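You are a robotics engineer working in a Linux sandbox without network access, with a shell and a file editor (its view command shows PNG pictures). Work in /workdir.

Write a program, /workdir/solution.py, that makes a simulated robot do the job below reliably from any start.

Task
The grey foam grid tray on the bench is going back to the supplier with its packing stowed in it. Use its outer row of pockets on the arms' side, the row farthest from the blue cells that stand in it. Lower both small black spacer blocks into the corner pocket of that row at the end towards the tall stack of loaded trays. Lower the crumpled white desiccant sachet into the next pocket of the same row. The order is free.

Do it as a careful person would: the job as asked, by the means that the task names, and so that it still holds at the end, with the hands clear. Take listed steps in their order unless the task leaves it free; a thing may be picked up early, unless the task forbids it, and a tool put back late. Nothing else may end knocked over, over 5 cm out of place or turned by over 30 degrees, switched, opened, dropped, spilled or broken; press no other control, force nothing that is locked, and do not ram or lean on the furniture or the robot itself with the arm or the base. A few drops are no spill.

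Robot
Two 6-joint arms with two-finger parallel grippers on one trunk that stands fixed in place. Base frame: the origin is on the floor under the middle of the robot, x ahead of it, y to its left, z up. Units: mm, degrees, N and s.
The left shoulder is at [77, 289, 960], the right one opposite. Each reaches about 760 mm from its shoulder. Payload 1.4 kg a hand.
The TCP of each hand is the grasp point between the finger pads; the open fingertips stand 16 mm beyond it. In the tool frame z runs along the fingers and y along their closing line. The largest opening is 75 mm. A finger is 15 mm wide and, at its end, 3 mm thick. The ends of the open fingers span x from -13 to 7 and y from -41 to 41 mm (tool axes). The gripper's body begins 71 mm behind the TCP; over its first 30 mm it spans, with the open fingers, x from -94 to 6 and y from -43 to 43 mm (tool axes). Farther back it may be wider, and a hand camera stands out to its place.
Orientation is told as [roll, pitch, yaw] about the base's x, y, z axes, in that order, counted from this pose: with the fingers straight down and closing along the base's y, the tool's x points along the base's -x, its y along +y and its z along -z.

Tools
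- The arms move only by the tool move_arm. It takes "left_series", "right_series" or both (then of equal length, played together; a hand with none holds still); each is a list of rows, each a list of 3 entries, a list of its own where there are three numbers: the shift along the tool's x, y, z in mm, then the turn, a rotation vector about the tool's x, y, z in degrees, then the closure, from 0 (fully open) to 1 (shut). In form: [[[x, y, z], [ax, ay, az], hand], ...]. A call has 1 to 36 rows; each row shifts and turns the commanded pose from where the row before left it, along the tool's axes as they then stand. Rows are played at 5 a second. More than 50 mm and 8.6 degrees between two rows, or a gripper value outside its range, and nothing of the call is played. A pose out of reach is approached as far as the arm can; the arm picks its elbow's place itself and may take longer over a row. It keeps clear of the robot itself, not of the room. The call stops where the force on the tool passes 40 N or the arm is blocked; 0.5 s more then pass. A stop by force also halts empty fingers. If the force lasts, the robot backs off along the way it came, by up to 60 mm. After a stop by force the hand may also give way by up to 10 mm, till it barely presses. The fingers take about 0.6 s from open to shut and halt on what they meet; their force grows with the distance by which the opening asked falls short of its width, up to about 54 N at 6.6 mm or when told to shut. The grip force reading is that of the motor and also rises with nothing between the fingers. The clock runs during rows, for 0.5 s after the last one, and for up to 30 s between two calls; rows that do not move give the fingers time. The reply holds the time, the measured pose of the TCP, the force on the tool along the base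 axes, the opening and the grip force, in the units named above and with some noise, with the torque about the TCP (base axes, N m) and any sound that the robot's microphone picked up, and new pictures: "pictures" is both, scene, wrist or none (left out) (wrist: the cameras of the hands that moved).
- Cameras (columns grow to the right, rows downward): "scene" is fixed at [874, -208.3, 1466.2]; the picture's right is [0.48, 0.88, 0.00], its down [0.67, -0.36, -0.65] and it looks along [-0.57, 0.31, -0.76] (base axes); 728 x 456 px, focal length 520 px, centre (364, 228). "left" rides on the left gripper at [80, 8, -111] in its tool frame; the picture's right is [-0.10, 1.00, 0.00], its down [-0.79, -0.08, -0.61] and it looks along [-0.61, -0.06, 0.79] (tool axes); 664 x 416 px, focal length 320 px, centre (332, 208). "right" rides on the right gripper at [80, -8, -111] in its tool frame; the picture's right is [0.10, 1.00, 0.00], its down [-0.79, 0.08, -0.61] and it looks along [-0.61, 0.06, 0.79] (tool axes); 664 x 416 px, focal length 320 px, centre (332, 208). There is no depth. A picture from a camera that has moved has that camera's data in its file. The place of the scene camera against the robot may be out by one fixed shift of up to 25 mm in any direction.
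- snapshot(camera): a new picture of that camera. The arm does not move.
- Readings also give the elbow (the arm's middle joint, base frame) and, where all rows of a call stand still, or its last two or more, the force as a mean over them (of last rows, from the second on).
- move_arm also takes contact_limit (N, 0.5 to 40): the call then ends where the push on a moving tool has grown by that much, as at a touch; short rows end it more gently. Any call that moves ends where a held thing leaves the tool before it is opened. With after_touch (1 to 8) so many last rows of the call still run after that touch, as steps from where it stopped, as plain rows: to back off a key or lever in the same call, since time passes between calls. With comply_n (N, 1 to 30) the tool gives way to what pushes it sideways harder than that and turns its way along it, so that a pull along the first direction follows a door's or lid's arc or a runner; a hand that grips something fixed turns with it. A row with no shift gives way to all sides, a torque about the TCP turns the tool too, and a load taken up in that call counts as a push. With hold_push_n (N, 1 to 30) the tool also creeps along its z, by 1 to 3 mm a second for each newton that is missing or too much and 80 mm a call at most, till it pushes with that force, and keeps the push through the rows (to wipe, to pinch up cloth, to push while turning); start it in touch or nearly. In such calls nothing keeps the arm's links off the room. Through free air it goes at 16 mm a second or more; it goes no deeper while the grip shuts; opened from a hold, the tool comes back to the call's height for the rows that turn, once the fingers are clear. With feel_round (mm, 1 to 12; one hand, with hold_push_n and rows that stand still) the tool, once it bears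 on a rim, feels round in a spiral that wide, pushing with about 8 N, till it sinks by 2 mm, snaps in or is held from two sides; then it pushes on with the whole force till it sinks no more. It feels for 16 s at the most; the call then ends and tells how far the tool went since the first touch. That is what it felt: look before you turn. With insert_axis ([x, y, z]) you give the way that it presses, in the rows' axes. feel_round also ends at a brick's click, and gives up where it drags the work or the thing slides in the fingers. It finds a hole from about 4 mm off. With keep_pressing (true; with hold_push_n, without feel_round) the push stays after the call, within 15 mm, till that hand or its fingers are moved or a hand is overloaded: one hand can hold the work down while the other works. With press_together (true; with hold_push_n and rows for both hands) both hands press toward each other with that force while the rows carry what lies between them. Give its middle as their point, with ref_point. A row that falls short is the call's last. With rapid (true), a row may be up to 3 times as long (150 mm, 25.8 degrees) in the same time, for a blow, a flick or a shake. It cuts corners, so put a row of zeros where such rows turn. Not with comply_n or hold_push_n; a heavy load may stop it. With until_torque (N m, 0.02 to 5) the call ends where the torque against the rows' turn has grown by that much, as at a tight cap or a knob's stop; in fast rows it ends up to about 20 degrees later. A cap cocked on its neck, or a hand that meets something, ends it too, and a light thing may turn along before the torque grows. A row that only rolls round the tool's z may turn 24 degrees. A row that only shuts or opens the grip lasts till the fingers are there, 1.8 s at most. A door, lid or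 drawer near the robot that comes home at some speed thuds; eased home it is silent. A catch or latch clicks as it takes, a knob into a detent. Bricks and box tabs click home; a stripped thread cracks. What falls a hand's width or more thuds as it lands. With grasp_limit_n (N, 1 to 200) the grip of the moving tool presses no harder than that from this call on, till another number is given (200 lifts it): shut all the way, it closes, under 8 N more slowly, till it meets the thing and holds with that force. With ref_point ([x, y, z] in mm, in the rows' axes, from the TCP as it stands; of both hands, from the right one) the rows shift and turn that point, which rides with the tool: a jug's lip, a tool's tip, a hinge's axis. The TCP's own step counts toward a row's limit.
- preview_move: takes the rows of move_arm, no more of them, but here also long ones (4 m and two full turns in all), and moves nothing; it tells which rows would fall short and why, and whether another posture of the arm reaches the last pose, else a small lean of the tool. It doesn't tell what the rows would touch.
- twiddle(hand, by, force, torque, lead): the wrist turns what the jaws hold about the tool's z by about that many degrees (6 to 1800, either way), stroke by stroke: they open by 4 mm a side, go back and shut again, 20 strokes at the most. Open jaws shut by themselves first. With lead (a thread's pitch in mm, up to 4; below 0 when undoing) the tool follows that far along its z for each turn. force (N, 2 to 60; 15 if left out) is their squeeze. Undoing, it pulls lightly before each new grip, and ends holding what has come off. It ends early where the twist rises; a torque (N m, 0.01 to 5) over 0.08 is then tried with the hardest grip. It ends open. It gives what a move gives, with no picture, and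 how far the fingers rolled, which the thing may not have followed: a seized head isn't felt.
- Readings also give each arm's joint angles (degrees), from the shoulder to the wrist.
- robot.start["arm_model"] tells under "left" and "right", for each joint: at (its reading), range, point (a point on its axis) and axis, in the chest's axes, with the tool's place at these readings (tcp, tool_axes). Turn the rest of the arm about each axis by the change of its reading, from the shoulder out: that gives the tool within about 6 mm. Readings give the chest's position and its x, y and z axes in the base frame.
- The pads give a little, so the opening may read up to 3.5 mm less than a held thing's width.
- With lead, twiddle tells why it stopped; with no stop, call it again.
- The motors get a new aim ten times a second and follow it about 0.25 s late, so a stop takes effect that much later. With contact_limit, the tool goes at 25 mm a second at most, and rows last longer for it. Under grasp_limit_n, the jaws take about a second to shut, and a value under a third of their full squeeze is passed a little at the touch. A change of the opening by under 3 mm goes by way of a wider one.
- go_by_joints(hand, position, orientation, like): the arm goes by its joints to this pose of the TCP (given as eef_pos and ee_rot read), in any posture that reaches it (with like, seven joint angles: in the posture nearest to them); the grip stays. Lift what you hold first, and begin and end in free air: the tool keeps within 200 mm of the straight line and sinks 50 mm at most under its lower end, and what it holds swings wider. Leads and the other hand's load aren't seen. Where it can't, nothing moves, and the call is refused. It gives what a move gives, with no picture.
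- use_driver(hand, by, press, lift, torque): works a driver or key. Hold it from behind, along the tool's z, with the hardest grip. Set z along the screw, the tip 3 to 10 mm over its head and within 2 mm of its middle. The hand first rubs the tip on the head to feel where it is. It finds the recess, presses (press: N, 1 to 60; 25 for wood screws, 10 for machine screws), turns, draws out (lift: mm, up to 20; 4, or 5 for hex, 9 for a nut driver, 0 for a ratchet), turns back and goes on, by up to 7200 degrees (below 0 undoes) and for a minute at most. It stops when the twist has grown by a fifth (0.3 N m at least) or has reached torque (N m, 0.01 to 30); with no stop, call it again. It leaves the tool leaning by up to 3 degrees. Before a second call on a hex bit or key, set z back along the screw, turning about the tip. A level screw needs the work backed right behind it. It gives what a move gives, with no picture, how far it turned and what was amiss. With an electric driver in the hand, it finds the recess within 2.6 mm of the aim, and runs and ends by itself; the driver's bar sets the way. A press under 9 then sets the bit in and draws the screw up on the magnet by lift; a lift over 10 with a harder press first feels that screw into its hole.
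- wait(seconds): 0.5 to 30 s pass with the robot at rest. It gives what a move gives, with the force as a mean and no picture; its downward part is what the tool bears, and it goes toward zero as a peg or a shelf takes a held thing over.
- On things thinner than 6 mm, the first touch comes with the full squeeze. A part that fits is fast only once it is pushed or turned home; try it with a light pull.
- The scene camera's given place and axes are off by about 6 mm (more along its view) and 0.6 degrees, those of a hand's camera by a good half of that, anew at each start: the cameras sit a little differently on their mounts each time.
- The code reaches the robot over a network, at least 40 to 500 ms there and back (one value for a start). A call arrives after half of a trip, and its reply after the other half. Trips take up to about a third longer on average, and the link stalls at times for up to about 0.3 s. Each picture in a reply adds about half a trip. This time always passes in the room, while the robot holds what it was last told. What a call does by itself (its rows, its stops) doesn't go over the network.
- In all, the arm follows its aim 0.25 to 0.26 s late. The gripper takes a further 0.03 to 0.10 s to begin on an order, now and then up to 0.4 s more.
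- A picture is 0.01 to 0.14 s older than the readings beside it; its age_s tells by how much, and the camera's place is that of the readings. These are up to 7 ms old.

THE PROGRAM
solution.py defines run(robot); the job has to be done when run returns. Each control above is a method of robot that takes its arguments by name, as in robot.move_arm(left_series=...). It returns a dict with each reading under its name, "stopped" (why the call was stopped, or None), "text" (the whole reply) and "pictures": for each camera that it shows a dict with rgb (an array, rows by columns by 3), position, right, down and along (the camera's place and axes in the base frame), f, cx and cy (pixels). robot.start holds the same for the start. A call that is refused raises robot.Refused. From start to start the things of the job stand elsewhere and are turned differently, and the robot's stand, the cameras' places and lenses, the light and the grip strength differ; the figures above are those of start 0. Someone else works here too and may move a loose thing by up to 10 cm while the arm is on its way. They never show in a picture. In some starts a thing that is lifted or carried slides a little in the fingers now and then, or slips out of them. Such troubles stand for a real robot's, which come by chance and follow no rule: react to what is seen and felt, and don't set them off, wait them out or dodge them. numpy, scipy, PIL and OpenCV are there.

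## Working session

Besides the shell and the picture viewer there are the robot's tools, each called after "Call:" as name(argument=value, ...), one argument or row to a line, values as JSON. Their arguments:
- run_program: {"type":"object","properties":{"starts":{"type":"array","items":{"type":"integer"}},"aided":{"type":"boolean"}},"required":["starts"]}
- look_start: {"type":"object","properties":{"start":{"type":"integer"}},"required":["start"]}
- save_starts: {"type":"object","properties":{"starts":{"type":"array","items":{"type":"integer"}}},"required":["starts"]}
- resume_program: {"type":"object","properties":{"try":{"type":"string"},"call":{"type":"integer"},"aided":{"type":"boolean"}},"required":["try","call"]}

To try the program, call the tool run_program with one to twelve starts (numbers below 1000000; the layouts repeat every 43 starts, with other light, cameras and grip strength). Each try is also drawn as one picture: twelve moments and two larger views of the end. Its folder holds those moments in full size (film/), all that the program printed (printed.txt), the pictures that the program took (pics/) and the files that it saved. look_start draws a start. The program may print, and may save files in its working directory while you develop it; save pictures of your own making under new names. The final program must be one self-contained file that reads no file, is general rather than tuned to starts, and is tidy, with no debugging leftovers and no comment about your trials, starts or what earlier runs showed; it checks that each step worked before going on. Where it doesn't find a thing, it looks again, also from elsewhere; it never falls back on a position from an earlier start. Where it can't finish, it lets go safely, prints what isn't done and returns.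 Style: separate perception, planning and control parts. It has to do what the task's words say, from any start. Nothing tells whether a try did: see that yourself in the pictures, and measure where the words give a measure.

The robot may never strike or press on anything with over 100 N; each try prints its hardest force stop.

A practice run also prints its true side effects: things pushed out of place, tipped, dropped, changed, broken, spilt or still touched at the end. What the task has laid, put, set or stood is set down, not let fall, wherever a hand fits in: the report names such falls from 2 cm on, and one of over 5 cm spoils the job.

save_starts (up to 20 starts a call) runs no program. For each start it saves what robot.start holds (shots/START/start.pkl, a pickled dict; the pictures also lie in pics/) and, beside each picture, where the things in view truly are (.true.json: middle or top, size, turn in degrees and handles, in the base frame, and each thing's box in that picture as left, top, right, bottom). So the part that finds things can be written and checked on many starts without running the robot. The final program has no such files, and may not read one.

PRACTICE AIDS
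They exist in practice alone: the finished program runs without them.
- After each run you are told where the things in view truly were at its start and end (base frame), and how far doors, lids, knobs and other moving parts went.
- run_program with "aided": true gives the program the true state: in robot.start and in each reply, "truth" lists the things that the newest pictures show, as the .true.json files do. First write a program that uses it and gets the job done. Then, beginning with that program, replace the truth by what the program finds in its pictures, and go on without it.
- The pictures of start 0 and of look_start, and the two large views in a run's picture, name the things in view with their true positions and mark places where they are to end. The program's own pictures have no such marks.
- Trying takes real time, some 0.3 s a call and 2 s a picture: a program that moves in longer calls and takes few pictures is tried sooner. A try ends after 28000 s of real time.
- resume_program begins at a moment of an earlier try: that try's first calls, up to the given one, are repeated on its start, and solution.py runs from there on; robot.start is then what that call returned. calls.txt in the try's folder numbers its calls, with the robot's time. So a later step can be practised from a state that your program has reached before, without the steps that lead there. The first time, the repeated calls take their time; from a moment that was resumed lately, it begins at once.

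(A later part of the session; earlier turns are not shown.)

```bash
cd /workdir && cat parts/f_planning.py
```

```text
# ======================================================================
# Planning
# ======================================================================

RELEASE_GAP = 7.0       # by how much the fingers open beyond a thing's width
WORST_PLAN = 80.0       # the cost from which a plan is not worth trying


def minimise(cost, low, high, guess=None, hopeless=np.inf):
    """Evolve a population inside bounds; `cost` takes one row for each variable."""
    low, high = np.array(low, float), np.array(high, float)
    random = np.random.default_rng(0)
    samples = random.uniform(low, high, (700, len(low)))
    if guess is not None:
        samples[:350] = np.clip(guess + random.normal(0, 0.04, (350, len(low))) * (high - low), low, high)
    costs = cost(*samples.T)
    for generation in range(32):
        order = np.argsort(costs)[:28]
        samples, costs = samples[order], costs[order]
        if generation > 6 and costs[0] > hopeless * (1 + 60 * 0.75 ** generation):
            break
        parent, plus, minus = samples[random.integers(0, [[14], [28], [28]], (3, 160))]
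        noise = random.normal(0, 0.07 * 0.9 ** generation, parent.shape) * (high - low)
        children = np.clip((parent + samples[:14].mean(0)) / 2 + 0.8 * (plus - minus) + noise, low, high)
        samples, costs = np.vstack([samples, children]), np.concatenate([costs, cost(*children.T)])
    return samples[costs.argmin()], float(costs.min())


def shortfall(value, wanted):
    return np.maximum(wanted - value, 0.0) ** 2


def box_distance(x, y, z, half):
    x, y, z = np.abs(x) - half[0], np.abs(y) - half[1], np.abs(z) - half[2]
    outside = np.sqrt(np.maximum(x, 0) ** 2 + np.maximum(y, 0) ** 2 + np.maximum(z, 0) ** 2)
    return outside + np.minimum(np.maximum(np.maximum(x, y), z), 0)


def tray_distance(x, y, z):
    """Signed distance from the foam."""
    half = np.float32([*TRAY_SIZE / 2, TRAY_HEIGHT / 2])
    middle = np.float32(TRAY_CORNER) + half[:2]
    distance = box_distance(x - middle[0], y - middle[1], z + half[2], half)
    pitch = np.float32(PITCH)
    pocket = [v - np.maximum(np.round(v / step), 0) * step for v, step in zip((x, y), pitch)]
    slot = [v - centre for v, centre in zip((x, y), np.float32(SLOT_CENTRE))]
    for (u, v), size, depth in ((pocket, POCKET_HALF, POCKET_DEPTH), (slot, SLOT_HALF, SLOT_DEPTH)):
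        wall = np.minimum(float(size[0]) - np.abs(u), float(size[1]) - np.abs(v))
        cavity = np.where(wall > 0, np.hypot(wall, np.maximum(z, 0)), wall)
        distance = np.maximum(distance, np.minimum(cavity, z + depth))
    return distance


def clearance(points, things, radii=0.0):
    """The least distance of each set of spheres from the tray, the bench and the things."""
    points = np.ascontiguousarray(np.moveaxis(points, -1, 0), np.float32)
    distance = np.minimum(tray_distance(*points), points[2] + TRAY_HEIGHT)
    for thing in things:
        local = np.tensordot(np.float32(thing.pose.R.T), points, 1)
        origin = np.float32(thing.pose.p @ thing.pose.R)
        distance = np.minimum(distance, box_distance(*map(np.subtract, local, origin), np.float32(thing.half)))
    return (distance - radii).min(-1)


def hand_spheres(mount):
    """Spheres that outline a shut hand: middle, radius, and the way each moves as it opens."""
    rows = []
    for s in (-1, 1):
        for z in np.linspace(FINGER_PROFILE[0, 0], FINGER_PROFILE[-1, 0], 9):
            thick, back = (np.interp(-z, -FINGER_PROFILE[:, 0], FINGER_PROFILE[:, k]) for k in (1, 2))
            across = np.linspace(back - 2, FINGER_FRONT, 2 + int((FINGER_FRONT - back) / 14))
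            rows += [(x, s * thick, z, 0, s) for x in across]
            rows += [(x, 0, z, 0, s) for x, lowest in ((back, -10), (FINGER_FRONT, -30)) if z > lowest]
        rows += [(x, s * 38, -81, 11, 0) for x in np.linspace(-86, -2, 6)]
    rows += [(x, y, -81, 11, 0) for x in (-86, -2) for y in (-19, 0, 19)]
    rows += [(-43, 0, z, 33, 0) for z in (-115, -166)]
    camera = mount.apply([0.0, 0.0, -11.0])
    rows += [(*camera, 13, 0)] + [(*corner, 2, 0) for corner in camera + box_corners(9.5) @ mount.R.T]
    rows += [(part * camera[0], part * camera[1], -120, 8, 0) for part in (0.15, 0.35, 0.55, 0.75)]
    table = np.array(rows, float)
    return table[:, :3], np.float32(table[:, 3]), np.outer(table[:, 4], [0, 0.5, 0])


def body_points(thing):
    """Points all over a thing, in its own frame."""
    return (np.array(list(np.ndindex(3, 3, 3))) - 1) * thing.half * thing.kind.taper


def room_cost(room, wanted):
    """Cost of the tightest of several clearances (rows), each with the room wanted there."""
    wanted = np.reshape(wanted, (-1, 1))
    return (shortfall(room, wanted) + shortfall(room, 2 * wanted) / 30).max(0)


@dataclass
class Target:
    """The stretch along x in which a thing's middle may end; better from `best_from` on."""

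    low: float
    high: float
    y: float = 0.0
    floor: float = -POCKET_DEPTH
    best_from: float = -np.inf


NEXT_POCKET = Target(-28.0, 28.0, y=PITCH[1])
FAR_END = Target(24.0, 48.0, best_from=38.0)        # of the corner pocket, to leave room for the second block
SIDE_RIM = Target(-70.0, 30.0, y=-65.0, floor=0.0)  # where a block is set down for a better grip


@dataclass
class Pick:
    opening: float
    hover: Pose
    grasp: Pose
    lifted: Pose
    held: Pose          # the thing in the tool frame

    def shift(self, offset):
        self.hover, self.grasp, self.lifted = (pose.shifted(offset) for pose in (self.hover, self.grasp, self.lifted))


@dataclass
class Place:
    above: Pose
    release: Pose
    rest: Pose          # of the thing


@dataclass
class Transfer:
    """One arm's way of taking a thing to a target."""

    side: str
    thing: Thing        # with its x pointing away from the hand
    target: Target
    pick: Pick
    variables: np.ndarray
    cost: float
    known: Thing = None     # the same thing as the job has it on record


class Planner:
    """Finds tool poses, in the tray frame, that one arm can reach with room round the hand."""

    CARRY_HEIGHT = 28.0     # of a carried thing's underside over the rim
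    LOOKOUT = 80.0 * UP     # from the hover to where the camera has a good view of the tray
    PICK_LOW, PICK_HIGH = (-35, -25, 3, -15, -10, 0), (35, 25, 14, 20, 40, 0.6)
    PLACE_LOW, PLACE_HIGH = (-6, -18, -26, -14, -10), (6, 18, 26, 14, 25)

    def __init__(self, side, locator, mount):
        self.side, self.locator, self.mount = side, locator, mount
        self.kinematics = Kinematics(side)
        self.spheres = hand_spheres(mount)

    def joints(self, tool):
        return self.kinematics.joints(self.locator.tray_pose() @ tool)

    def reach_cost(self, *tools):
        """Cost of coming near the end of the arm's range, the robot's beam or the other arm."""
        tools = self.locator.tray_pose() @ stack_poses(tools)
        slack = self.kinematics.joints(tools)[1]
        for part, radius in ((self.mount.p, 35.0), (Kinematics.WRIST_CENTRE, 55.0)):
            mirrored = (tools.p + turn(tools.R, part)) * [1.0, -SIDE_SIGN[self.side], 1.0]
            for middle, half in (BEAM, PARKED_ARM):
                slack = np.minimum(slack, box_distance(*np.moveaxis(mirrored - middle, -1, 0), half) - radius)
        return (2.0 * shortfall(slack, 7.0) + shortfall(slack, 25.0) / 300).max(0)

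    def hand_room(self, tool, opening, things, shifts=np.zeros((1, 1, 3))):
        """Clearance of the hand at a batch of poses, one row for each shift of them."""
        middles, radii, spread = self.spheres
        points = tool.apply(middles + np.multiply.outer(opening, spread))
        return clearance(points + shifts[:, :, None], things, radii)

    def pick(self, thing, along, over, tilt, twist, lean, gap, slant, lift_slant, drift):
        """The poses of a grasp; the thing turns into line with the fingers as they shut."""
        aligned = thing.pose @ Pose(np.zeros(3), attitude(twist, 0.0, lean))
        in_thing = Pose(np.stack([along, 0 * along, over], -1), attitude(0.0, tilt) @ FINGERS_DOWN)
        grasp = aligned @ in_thing
        back, up = (turn(aligned.R, attitude(0.0, angle)[..., 2]) for angle in (tilt - slant, lift_slant))
        up = up + np.multiply.outer(drift, [0.0, 1.0, 0.0])         # away from the bench's edge
        retreat = np.clip((45.0 - grasp.p[..., 2]) / np.maximum(back[..., 2], 0.1), 95.0, 170.0)
        underside = aligned.p[..., 2] - np.abs(aligned.R[..., 2, :]) @ (thing.half * thing.kind.taper)
        rise = (self.CARRY_HEIGHT - underside) / np.maximum(up[..., 2], 0.1)
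        width = 2 * thing.half[1] / np.cos(np.radians(twist)) + 20 * np.abs(np.tan(np.radians(twist)))
        return Pick(np.minimum(width + 2 * gap, FULL_OPENING), grasp.shifted(back * retreat[..., None]), grasp,
                    grasp.shifted(up * rise[..., None]), in_thing.inverse())

    def pick_cost(self, thing, others, pick, along, over, tilt, twist, lean, gap, slant, lift_slant, drift):
        approach = np.multiply.outer([0.0, 0.14, 0.32, 0.6, 1.0], pick.hover.p - pick.grasp.p)
        lift = np.multiply.outer([0.15, 0.35, 0.55, 0.75], pick.lifted.p - pick.grasp.p)
        body = (pick.grasp @ pick.held).apply(body_points(thing))
        cost = self.reach_cost(pick.hover.shifted(self.LOOKOUT), pick.hover, pick.grasp, pick.lifted)
        cost += room_cost(self.hand_room(pick.grasp, pick.opening, [thing, *others], approach), [5, 6, 7, 9, 16])
        cost += room_cost(self.hand_room(pick.grasp, 2 * thing.half[1], others, lift[:3]), [5, 7, 9])
        cost += room_cost(clearance(body + lift[:, :, None], others), [1, 4, 6, 8])
        seen = ((pick.hover @ self.mount).inverse() @ thing.pose).p
        cost += 300 * shortfall(seen[..., 1] / seen[..., 2], -0.46)         # in the picture from the hover
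        tip = np.stack([along + 15 * np.sin(np.radians(tilt)), over - 15 * np.cos(np.radians(tilt))])
        if thing.kind is BLOCK:         # enough of the pads on its sides
            depth = thing.half[2] - tip[1] - thing.half[1] * np.abs(np.sin(np.radians(lean)))
            overlap = thing.half[0] - np.abs(tip[0]) - thing.half[1] * np.abs(np.tan(np.radians(twist)))
            cost += shortfall(depth, 12.0) + shortfall(depth, 16.0) / 15
            cost += shortfall(overlap, 18.0) + shortfall(overlap, 26.0) / 30 + (along / 20) ** 2
        else:                           # the pads near its thickest part
            cost += (np.hypot(*(tip + [along, over]) / 2) / 14) ** 4
        cost += 3.0 * (drift - 0.6 * (thing.pose.p[2] < -POCKET_DEPTH)) ** 2
        return cost + (twist ** 2 + lean ** 2) / 70 + (slant ** 2 + lift_slant ** 2) / 600

    def place(self, thing, held, target, x, y, yaw, pitch, lean, slant):
        """The poses of setting a held thing down at its target."""
        axes = attitude(yaw, pitch, lean)
        height = np.abs(axes[..., 2, :]) @ (thing.half * thing.kind.taper)
        rest = Pose(np.stack([x, target.y + y, target.floor + height], -1), axes)
        release = rest @ held.inverse()
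        up = attitude(0.0, slant)[..., 2]
        return Place(release.shifted(up * (self.CARRY_HEIGHT - target.floor) / up[..., 2:]), release, rest)

    def place_cost(self, thing, held, target, others, x, y, yaw, pitch, lean, slant):
        place = self.place(thing, held, target, x, y, yaw, pitch, lean, slant)
        descent = np.multiply.outer([0.0, 0.3, 0.65, 1.0], place.above.p - place.release.p)
        body = place.rest.apply(body_points(thing))
        body[..., 2] = np.maximum(body[..., 2], target.floor + 2 * thing.kind.play)
        hand = self.hand_room(place.release, 2 * thing.half[1] + RELEASE_GAP, others, descent[[0, 1, 3]])
        cost = self.reach_cost(place.above, place.release) + room_cost(hand, [4, 5, 15])
        cost += room_cost(clearance(body + descent[:3, :, None], others), thing.kind.play)
        cost += shortfall(x, target.best_from) / 12 + y ** 2 / 20
        return cost + (yaw ** 2 + pitch ** 2 + lean ** 2) / 70 + slant ** 2 / 300

    def transfer(self, thing, target, others, hopeless):
        """The best grasp, chosen together with the way of setting down that it allows."""
        def cost(*variables):
            picking, placing = variables[:9], variables[9:]
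            pick = self.pick(thing, *picking)
            return (self.pick_cost(thing, others, pick, *picking)
                    + self.place_cost(thing, pick.held, target, others, *placing))

        best, total = minimise(cost, (*thing.kind.grip_low, *self.PICK_LOW, target.low, *self.PLACE_LOW),
                               (*thing.kind.grip_high, *self.PICK_HIGH, target.high, *self.PLACE_HIGH),
                               hopeless=hopeless)
        return Transfer(self.side, thing, target, self.pick(thing, *best[:9]), best, total)

    def setting_down(self, transfer, held, others):
        """The best way of setting down for the hold as it turned out."""
        thing, target = transfer.thing, transfer.target
        best, _ = minimise(lambda *placing: self.place_cost(thing, held, target, others, *placing),
                           (target.low, *self.PLACE_LOW), (target.high, *self.PLACE_HIGH), transfer.variables[9:])
        return self.place(thing, held, target, *best)

    def viewpoint(self, point, distance, things):
        """Cost and tool pose for looking down at a point, just past the fingertips."""
        ranges, yaw, tilt = (grid.ravel() for grid in np.meshgrid(
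            distance * np.geomspace(0.7, 2.0, 10), np.arange(-60.0, 61.0, 10.0), np.arange(-10.0, 61.0, 5.0)))
        axes = attitude(yaw, tilt) @ FINGERS_DOWN
        in_tool = self.mount.apply(ranges[:, None] * unit(np.array([0.0, -0.34, 1.0])))
        tools = Pose(point - turn(axes, in_tool), axes)
        costs = 5 * self.reach_cost(tools) + room_cost(self.hand_room(tools, FULL_OPENING, things), 40) / 4
        costs += shortfall(tools.p[:, 2], 60.0) / 10 + (8 * np.log(ranges / distance)) ** 2
        around = point + np.array([(x, y, 0.0) for x in (-20, 20) for y in (-20, 20)])
        costs += [4.0 * hidden_by_tray(around, eye).sum() for eye in (tools @ self.mount).p]
        costs += (yaw / 15) ** 2 + (tilt / 10) ** 2
        return float(costs.min()), tools[costs.argmin()]

    def arch(self, start, goal, opening, things, load=None):
        """By how many degrees the shoulder should rise in mid-way for a clear path between poses."""
        first, last = self.joints(start)[0], self.joints(goal)[0]
        part = np.linspace(0, 1, 25)
        heights, costs = (0, 2, 4, 7, 10, 14, 20, 28), []
        for height in heights:
            tools = self.locator.tray_pose().inverse() @ self.kinematics.chain(arched(first, last, height, part))[0]
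            room = self.hand_room(tools, opening, things)[0]
            if load is not None:
                room = np.minimum(room, clearance((tools @ load.pose).apply(body_points(load)), things))
            wanted = np.minimum(32.0, np.minimum(room[0] + 60 * part, room[-1] + 60 * (1 - part)))
            costs.append(shortfall(room, wanted).max() + height)
        return heights[int(np.argmin(costs))]


def arched(first, last, height, part):
    """Joint angles part of the way between two postures, with the shoulder raised in between."""
    angles = first + (last - first) * part[:, None]
    angles[:, 1] -= height * np.sin(np.pi * part)
    return angles


def free_stretch(block):
    """The stretch of the corner pocket that a block in it leaves for the other's middle, or None."""
    extent = np.abs(block.pose.R[0]) @ block.half + BLOCK_HALF[0]
    end = POCKET_HALF[0] - BLOCK_HALF[0]
    x = block.pose.p[0]
    low, high = (-end, x - extent) if x > 0 else (x + extent, end)
    return Target(low, high) if high - low > 4 else None


def tasks(things):
    """The things that can be moved next, each with a target and a handicap; the sachet comes first."""
    loose = [thing for thing in things if thing.fallen or not thing.stowed()]
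    found = [(thing, NEXT_POCKET, 0.0) for thing in loose if thing.kind is SACHET]
    later = 45.0 if found else 0.0
    blocks = [thing for thing in loose if thing.kind is BLOCK]
    blocks = [block for block in blocks if block.stowed()] or blocks
    stowed = [thing for thing in things if thing.kind is BLOCK and thing not in loose]
    target = free_stretch(stowed[0]) if stowed else FAR_END
    if blocks and target is None:
        blocks, target = stowed, FAR_END
    found += [(block, target, later) for block in blocks]
    return found + [(block, SIDE_RIM, later + 9.0) for block in blocks if block.pose.p[2] < 0]


def next_transfer(planners, things, failures):
    """The easiest next transfer by either arm, or None; what has failed before counts as harder."""
    best, least = None, np.inf
    for thing, target, handicap in tasks(things):
        others = [other for other in things if other is not thing]
        for planner in planners.values():
            extra = handicap + 8.0 * sum(
                (failed.side, failed.target.floor) == (planner.side, target.floor)
                and np.linalg.norm(failed.thing.pose.p - thing.pose.p) < 25 for failed in failures)
            for half_turn in (0.0, 180.0):
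                limit = min(least - extra, WORST_PLAN)
                turned = thing.at(thing.pose @ Pose(R=attitude(half_turn)))
                if limit > 0 and turned.pose.R[0, 0] > -0.75:
                    option = planner.transfer(turned, target, others, limit)
                    if option.cost < limit:
                        best, least = option, option.cost + extra
                        best.known = thing
    return best
```

```bash
cd /workdir && cat parts/g_control.py parts/h_job.py
```

```text
# ======================================================================
# Control
# ======================================================================

class Setback(Exception):
    """A step did not work out; the job looks again and plans anew."""


class Arm:
    """One arm with its gripper and camera.  Goals are true tool poses in the tray frame."""

    FRICTION = np.array([0.15, 0.78, 0.3, 0.28, 0.25, 0.2])      # the least by which a joint trails
    LOWEST = np.maximum(Kinematics.LOW + 0.5, [-180, -180, 13, -180, -180, -180])
    TOUCH_LAG, MOST_LAG = 14.5, 36.0        # of the hand behind its command, in touch and at the most

    def __init__(self, robot, side):
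        self.robot, self.side = robot, side
        self.kinematics = Kinematics(side)
        self.locator = None
        self.reply = robot.start
        self.command = self.reading
        self.heading = np.zeros(6)          # the way each joint last moved
        self.closure = 0.0
        self.astray = False                 # the robot's commanded pose may differ from `command`
        view = View(robot.start["pictures"][side])
        self.stated_mount = self.reading.inverse() @ view.stated
        self.mount = calibrate_mount(view, self.stated_mount)

    @property
    def reading(self):
        return tool_reading(self.reply, self.side)

    @property
    def pose(self):
        return self.locator.locate(self.side, self.reading)

    @property
    def opening(self):
        return float(self.reply[self.side + "_opening"])

    @property
    def lag(self):
        """How far the hand is held off its command, leaving aside that it sags."""
        return float(np.linalg.norm(np.maximum(self.reading.p - self.command.p, [-np.inf, -np.inf, 0.0])))

    def angles(self, reading):
        return self.kinematics.joints(reading)[0]

    def play(self, poses, **options):
        """Send commanded poses as rows; a call that ends early is a setback."""
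        for first in range(0, len(poses), 36):
            rows, last = [], self.command
            for pose in poses[first:first + 36]:
                step, last = last.inverse() @ pose, pose
                rows.append([step.p.tolist(), rotation_vector(step.R).tolist(), self.closure])
            try:
                self.reply = self.robot.move_arm(**{self.side + "_series": rows}, **options)
            except self.robot.Refused as refusal:
                raise Setback(f"a move was refused: {refusal}") from refusal
            fell_short = any("out of reach" in key for key in self.reply)
            dropped = self.reply["stopped"] or fell_short and np.linalg.norm(last.p - self.reading.p) > 30
            self.command = self.reading if dropped else last
            self.astray |= fell_short
            if self.reply["stopped"]:
                raise Setback(self.reply["stopped"])

    def take_stock(self):
        """In free air, make the pose that is read the commanded one."""
        self.play([self.command])
        told = {name: self.reply[f"{self.side}_{key}"]
                for name, key in (("position", "eef_pos"), ("orientation", "ee_rot"), ("like", "joint angles"))}
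        self.command, self.astray = self.reading, False
        try:
            self.reply = self.robot.go_by_joints(hand=self.side, **told)
        except self.robot.Refused as refusal:
            raise Setback(f"a move was refused: {refusal}") from refusal

    def move_joints(self, first, last, stride, arch=0.0):
        """Command a way between joint angles in rows of at most `stride`, gently at both ends."""
        first, last = (np.clip(angles, self.LOWEST, Kinematics.HIGH - 0.5) for angles in (first, last))
        fine = self.kinematics.chain(arched(first, last, arch, np.linspace(0, 1, 101)))[0]
        steps = fine[:-1].change_to(fine[1:])
        effort = np.maximum(np.linalg.norm(steps[:, :3], axis=1) / stride, np.linalg.norm(steps[:, 3:], axis=1) / 4.5)
        covered = np.concatenate([[0.0], np.cumsum(effort + 1e-9)])
        paces = np.cumsum([0.0, 0.5] + [1.0] * int(covered[-1]) + [0.5])
        part = np.interp(paces * covered[-1] / paces[-1], covered, np.linspace(0, 1, 101))
        path = self.kinematics.chain(arched(first, last, arch, part))[0]
        self.play([path[k] for k in range(len(part))])

    def travel(self, reading, arch=0.0, stride=35.0):
        """A long move through free air, to a pose as it will be read."""
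        if self.astray:
            self.take_stock()
        first, last = self.angles(self.command), self.angles(reading)
        self.heading = np.sign(last - arched(first, last, arch, np.array([0.9]))[0])
        self.move_joints(first, last + self.FRICTION * self.heading, stride, arch)

    def step(self, goal, stride):
        """A short move that allows for the joints' lag, which flips where a joint reverses.

        A joint would not follow a slight reversal, so the others stand in for it.
        """
        if self.lag > self.MOST_LAG and not self.astray:
            self.play([self.command.nudged(self.command.change_to(self.reading) * k / 4) for k in (1, 2, 3)])
            self.astray = True
            raise Setback("the hand is held up")
        now = self.angles(self.reading)
        wanted = self.angles(self.locator.aim(self.side, goal)) - now
        effect = self.kinematics.jacobian(now) * np.array([1, 1, 1, 2, 2, 2])[:, None]
        stuck = (wanted * self.heading < 0) & (np.abs(wanted) < 1.2 * self.FRICTION)
        wanted = np.linalg.lstsq(effect * ~stuck, effect @ wanted, rcond=1e-6)[0]
        heading = np.where(np.abs(wanted) > self.FRICTION, np.sign(wanted), self.heading)
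        first = self.angles(self.command) + self.FRICTION * (heading - self.heading)
        self.heading = heading
        self.move_joints(first, first + wanted, stride)

    def slide(self, goal, corrections=1, careful=False):
        """Go straight to a pose in stages, then correct what is left; false if it met something.

        The joints are soft, so a `careful` slide feels an obstacle as a growing lag, while
        the force is still small.
        """
        stage, stride = (19.0, 6.0) if careful else (35.0, 12.0)
        start = self.pose
        change = start.change_to(goal)
        stages = 1 + int(np.linalg.norm(change[:3]) / stage)
        for k in range(stages + corrections):
            if k >= stages and (np.linalg.norm(self.pose.change_to(goal)) < 2.6 or careful and self.lag > 11):
                break
            waypoint = start.nudged(change * min((k + 1) / stages, 1.0))
            self.step(waypoint, stride)
            if careful and self.lag > self.TOUCH_LAG and np.linalg.norm(waypoint.p - self.pose.p) > 4.0:
                return False
        return True

    def open_to(self, opening):
        self.closure = float(np.clip(1.0 - opening / FULL_OPENING, 0.0, 1.0))
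        self.play([self.command] * 3)

    def shut(self, force):
        self.closure = 1.0
        self.play([self.command] * 6, grasp_limit_n=force)

    def holds(self):
        return self.closure == 1.0 and self.opening > 5.0

    def picture(self):
        """A new view with the hand masked, and the reading that goes with it."""
        view = View(self.robot.snapshot(camera=self.side)["pictures"][self.side])
        blind_to_hand(view, self.mount, self.opening)
        return view, view.stated @ self.stated_mount.inverse()

    def look(self, covering=(), load=None):
        """A new view, placed against the tray; that also tells where the hand truly is."""
        view, reading = self.picture()
        view.pose = self.locator.locate(self.side, reading) @ self.mount
        hand = view.blind.copy()
        for thing in covering:
            view.paint(view.blind, thing.corners(), grow=3)
        if load is not None:
            view.paint(view.blind, load.corners(), pose=self.mount, grow=10)
        self.locator.fix(self.side, reading, view, self.mount)
        view.blind = hand
        return view


# ======================================================================
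# The job
# ======================================================================

class Job:
    """Looks, plans and moves until everything is seen in its pocket."""

    ATTEMPTS = 16
    REGION = (np.array([-190.0, -380.0]), np.array([330.0, 270.0]))
    SURVEY = (((-50, -190, -98), 450), None, ((80, -70, 0), 400), ((-20, 60, -27), 400), ((130, -190, -98), 380),
              ((-90, -170, -98), 300), ((150, 60, -27), 380), ((-20, 200, -27), 380), ((-30, -290, -98), 380))

    def __init__(self, robot):
        self.robot = robot
        self.arms = {side: Arm(robot, side) for side in SIDE_SIGN}
        self.planners = {}
        self.scene_pose = None
        self.things = []
        self.doubtful = []          # things that need a close look
        self.lost_at = None         # where a thing last went missing
        self.slipped = None         # the kind of a thing that has left the fingers and not been found yet
        self.busy = None            # the arm that is not parked
        self.way_out = None         # a free pose to which that arm can slide back

    # ---- arms

    @staticmethod
    def parking(side):
        return Pose(np.multiply(PARKED_HAND, [1, SIDE_SIGN[side], 1]), attitude(0.0, 10.0) @ FINGERS_DOWN)

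    def travel(self, arm, goal, load=None):
        if self.busy not in (None, arm):
            self.park()
        self.busy = arm
        arch = self.planners[arm.side].arch(arm.pose, goal, arm.opening, self.things, load)
        arm.travel(arm.locator.aim(arm.side, goal), arch, 35.0 if load is None else 20.0)

    def park(self):
        arm = self.busy
        if arm is not None:
            self.travel(arm, arm.locator.locate(arm.side, self.parking(arm.side)))
            self.busy = None

    def withdraw(self):
        """Take the hand back into free air."""
        if self.way_out is not None:
            self.busy.slide(self.way_out)
            self.way_out = None

    # ---- looking

    def scene_view(self, frame):
        """A view by the fixed camera with the arms masked; `frame` is the base's pose."""
        view = View(self.robot.snapshot(camera="scene")["pictures"]["scene"], self.scene_pose)
        blind_to_arms(view, {side: arm.reading for side, arm in self.arms.items()}, frame)
        return view

    def find_the_tray(self):
        """Find the tray with all cameras, from more places while it stays in doubt."""
        scene_turns = [(0, 0, z) for z in (-4, -2, 0, 2, 4)]
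        spins = (-4.5, -1.5, 1.5, 4.5)
        hand_turns = [(x, y, z) for x in spins for y in (-3, 0, 3) for z in spins]
        sightings = []

        def sight(arm, view, reading):
            if lock_on_grid(view, hand_turns):
                sightings.append((arm, view, reading))

        for side, arm in self.arms.items():
            view = View(self.robot.start["pictures"][side])
            blind_to_hand(view, arm.mount, FULL_OPENING)
            sight(arm, view, arm.reading)
        for side, arm in self.arms.items():
            arm.travel(self.parking(side))
        scene = self.scene_view(Pose())
        along = scene.stated.R[:, 2]
        focus = scene.stated.p + along * (RIM_ABOVE_FLOOR - scene.stated.p[2]) / along[2]
        fixed = [(scene, focus)] * lock_on_grid(scene, scene_turns)
        arm = self.arms["right"]
        for x, y in ((300, -60), (300, 60), (380, -120), (260, 0)):
            arm.travel(Pose([x, y, 1010.0], attitude(0.0, 10.0) @ FINGERS_DOWN))
            sight(arm, *arm.picture())
            voters = [(view, reading.p) for _, view, reading in sightings] + fixed
            tray = find_tray([view for view, _ in voters], [anchor for _, anchor in voters])
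            if tray is not None:
                break
        else:
            raise Setback("the tray's corner was not found")
        self.busy = arm
        self.scene_pose = scene.pose if fixed else tray.inverse() @ scene.stated
        locator = Locator(tray, {side: tool_reading(self.robot.start, side) for side in SIDE_SIGN})
        for arm, view, reading in sightings:
            locator.fix(arm.side, reading, view, arm.mount, view.pose)
        for side, arm in self.arms.items():
            arm.locator, self.planners[side] = locator, Planner(side, locator, arm.mount)

    def others(self, thing):
        return [other for other in self.things if other is not thing]

    def missing(self, kind):
        return kind.count - sum(thing.kind is kind for thing in self.things)

    def forget(self, thing):
        self.things.remove(thing)
        self.lost_at = thing.pose.p

    def overview(self):
        """A view by the fixed camera, with the arms out of the way."""
        self.park()
        return self.scene_view(self.arms["right"].locator.tray_pose().inverse())

    def look_at(self, point, distance):
        """A view of a point by the hand that has the easier way to it."""
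        options = [(*self.planners[side].viewpoint(np.array(point, float), distance, self.things), arm)
                   for side, arm in self.arms.items()]
        _, goal, arm = min(options, key=lambda option: option[0] + 4.0 * (option[2] is not self.busy))
        arm.closure = 0.0
        self.travel(arm, goal)
        return arm.look(self.things)

    def confirm(self, thing, view):
        """Update a thing from a view of it; false if the view does not show it."""
        found = refind(view, thing, self.others(thing))
        if found is not None:
            thing.pose, thing.half, thing.quality = found.pose, found.half, found.quality
        return found is not None

    def inspect(self, thing, distance=270.0):
        return self.confirm(thing, self.look_at(thing.pose.p, distance))

    def settle_doubts(self):
        """Take a close look at each doubtful thing, and forget those that it does not show."""
        while self.doubtful:
            thing = self.doubtful.pop()
            if not (self.inspect(thing) or thing.quality > SURE and self.inspect(thing, 420.0)):
                self.forget(thing)

    def search(self, view):
        """Take up the missing things that a view shows."""
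        for kind in KINDS:
            if self.missing(kind):
                found = find_things(view, kind, *self.REGION, self.things, self.missing(kind))
                found = [thing for thing in found if thing.quality > LIKELY]
                for thing in found:
                    thing.fallen = kind is self.slipped
                self.things += found
                self.doubtful += [thing for thing in found if kind is BLOCK or thing.quality < SURE]

    def survey(self):
        """Look from one place after another until all things are known."""
        self.settle_doubts()
        places = self.SURVEY if self.lost_at is None else (((*self.lost_at[:2], -50), 380), *self.SURVEY)
        for place in places:
            if any(self.missing(kind) for kind in KINDS):
                self.search(self.overview() if place is None else self.look_at(*place))
                self.settle_doubts()
        self.lost_at = self.slipped = None

    def review(self):
        """Look over the stowed things with the hands clear; true if they are all still there."""
        view = self.overview()
        gone = [thing for thing in self.things
                if thing.stowed() and not (self.confirm(thing, view) or self.inspect(thing) or self.inspect(thing, 400.0))]
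        for thing in gone:
            self.forget(thing)
        return not gone

    # ---- handling

    def approach(self, transfer):
        """Bring the open fingers round a thing, which is also their landmark on the way down."""
        arm, pick, thing = self.arms[transfer.side], transfer.pick, transfer.thing
        arm.closure = 0.0
        self.travel(arm, pick.hover.shifted(Planner.LOOKOUT))
        arm.look(self.things)
        arm.closure = 1.0 - pick.opening / FULL_OPENING
        arm.slide(pick.hover)
        self.way_out = pick.hover
        back = unit(pick.hover.p - pick.grasp.p)
        for shaded, short_by in ((False, 45.0), (True, 30.0)):
            seen = refind_ahead(arm.look(self.things), thing, self.others(transfer.known), shaded)
            if seen is None:
                raise Setback(f"the {thing.kind.name} is not where it was")
            pick.shift(seen.pose.p - thing.pose.p)
            thing = seen
            if not arm.slide(pick.grasp.shifted(short_by * back), careful=True):
                raise Setback("the hand has met something")
        arm.slide(pick.grasp, corrections=4, careful=True)
        if np.linalg.norm(arm.pose.p - pick.grasp.p) > 6.5:
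            raise Setback(f"the fingers did not get round the {thing.kind.name}")

    def grasp(self, transfer):
        arm, thing = self.arms[transfer.side], transfer.thing
        arm.shut(thing.kind.force)
        least, most = np.multiply(thing.kind.widths, 2 * thing.half[1])
        if not least < arm.opening < most:
            arm.open_to(transfer.pick.opening)
            raise Setback(f"the grip on the {thing.kind.name} was not sound")
        self.way_out = transfer.pick.lifted

    def deliver(self, transfer):
        """Lift the held thing, carry it over its target and lower it there; returns its pose."""
        arm, planner, thing = self.arms[transfer.side], self.planners[transfer.side], transfer.thing
        load = thing.at(transfer.pick.held)
        self.withdraw()
        place = planner.setting_down(transfer, load.pose, self.things)
        self.travel(arm, place.above.shifted(6.0 * UP), load)
        for most_height in (13.0, 13.0, 32.0):
            if not arm.holds():
                raise Setback(f"the {thing.kind.name} is no longer held")
            load = refind_in_hand(arm.look(self.things, load), load, arm.mount)
            place = planner.setting_down(transfer, load.pose, self.things)
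            arm.slide(place.above, corrections=0)
            self.way_out = place.above
            arm.slide(place.release, careful=True)
            if arm.holds() and arm.pose.p[2] - place.release.p[2] < most_height:
                return arm.pose @ load.pose
            self.withdraw()
        raise Setback(f"the {thing.kind.name} does not go into its pocket")

    def put_back(self, transfer):
        """Set a thing that could not be stowed down where it was taken from."""
        arm, pick = self.arms[transfer.side], transfer.pick
        self.withdraw()
        self.travel(arm, pick.lifted, transfer.thing.at(pick.held))
        try:
            arm.slide(pick.grasp, careful=True)
        finally:
            arm.open_to(pick.opening)
            self.way_out = pick.hover

    def carry_out(self, transfer):
        arm, thing = self.arms[transfer.side], transfer.thing
        self.doubtful = [transfer.known]
        self.approach(transfer)
        self.grasp(transfer)
        self.forget(self.doubtful.pop())
        try:
            rest = self.deliver(transfer)
        except Setback:
            if arm.holds():
                self.put_back(transfer)
            self.lost_at, self.slipped = arm.pose.p, thing.kind
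            raise
        arm.open_to(2 * thing.half[1] + RELEASE_GAP)
        yaw = np.degrees(np.arctan2(rest.R[1, 0], rest.R[0, 0]))
        placed = thing.at(Pose([*rest.p[:2], transfer.target.floor + thing.half[2]], attitude(yaw)))
        self.things.append(placed)
        self.withdraw()
        if not (self.inspect(placed) or self.confirm(placed, self.overview()) or self.inspect(placed, 400.0)):
            self.forget(placed)
            raise Setback(f"the {thing.kind.name} is not seen where it was set down")

    def work(self):
        self.find_the_tray()
        failures, idle_rounds = [], 0
        for _ in range(self.ATTEMPTS):
            transfer = None
            try:
                self.withdraw()
                self.survey()
                transfer = next_transfer(self.planners, self.things, failures)
                if transfer is not None:
                    self.carry_out(transfer)
                elif any(thing.fallen for thing in self.things):
                    for thing in self.things:
                        thing.fallen = False
                elif self.review():
                    idle_rounds += 1
                    if not self.undone() or idle_rounds > 1:
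                        break
                    self.doubtful = [thing for thing in self.things if not thing.stowed()]
            except Setback as setback:
                print("Setback:", setback)
                for arm in self.arms.values():          # a stop resets the command of the parked arm too
                    arm.astray |= arm is not self.busy
                failures += [transfer] if transfer else []
        self.withdraw()
        self.park()

    def undone(self):
        stowed = [thing.kind for thing in self.things if thing.stowed()]
        return [f"{kind.count - stowed.count(kind)} of {kind.count} {kind.name}"
                for kind in KINDS if stowed.count(kind) < kind.count]


def run(robot):
    job = Job(robot)
    try:
        job.work()
    except Setback as setback:
        print("Giving up:", setback)
    print("Not stowed: " + ", ".join(job.undone()) if job.undone() else "All stowed.")
```

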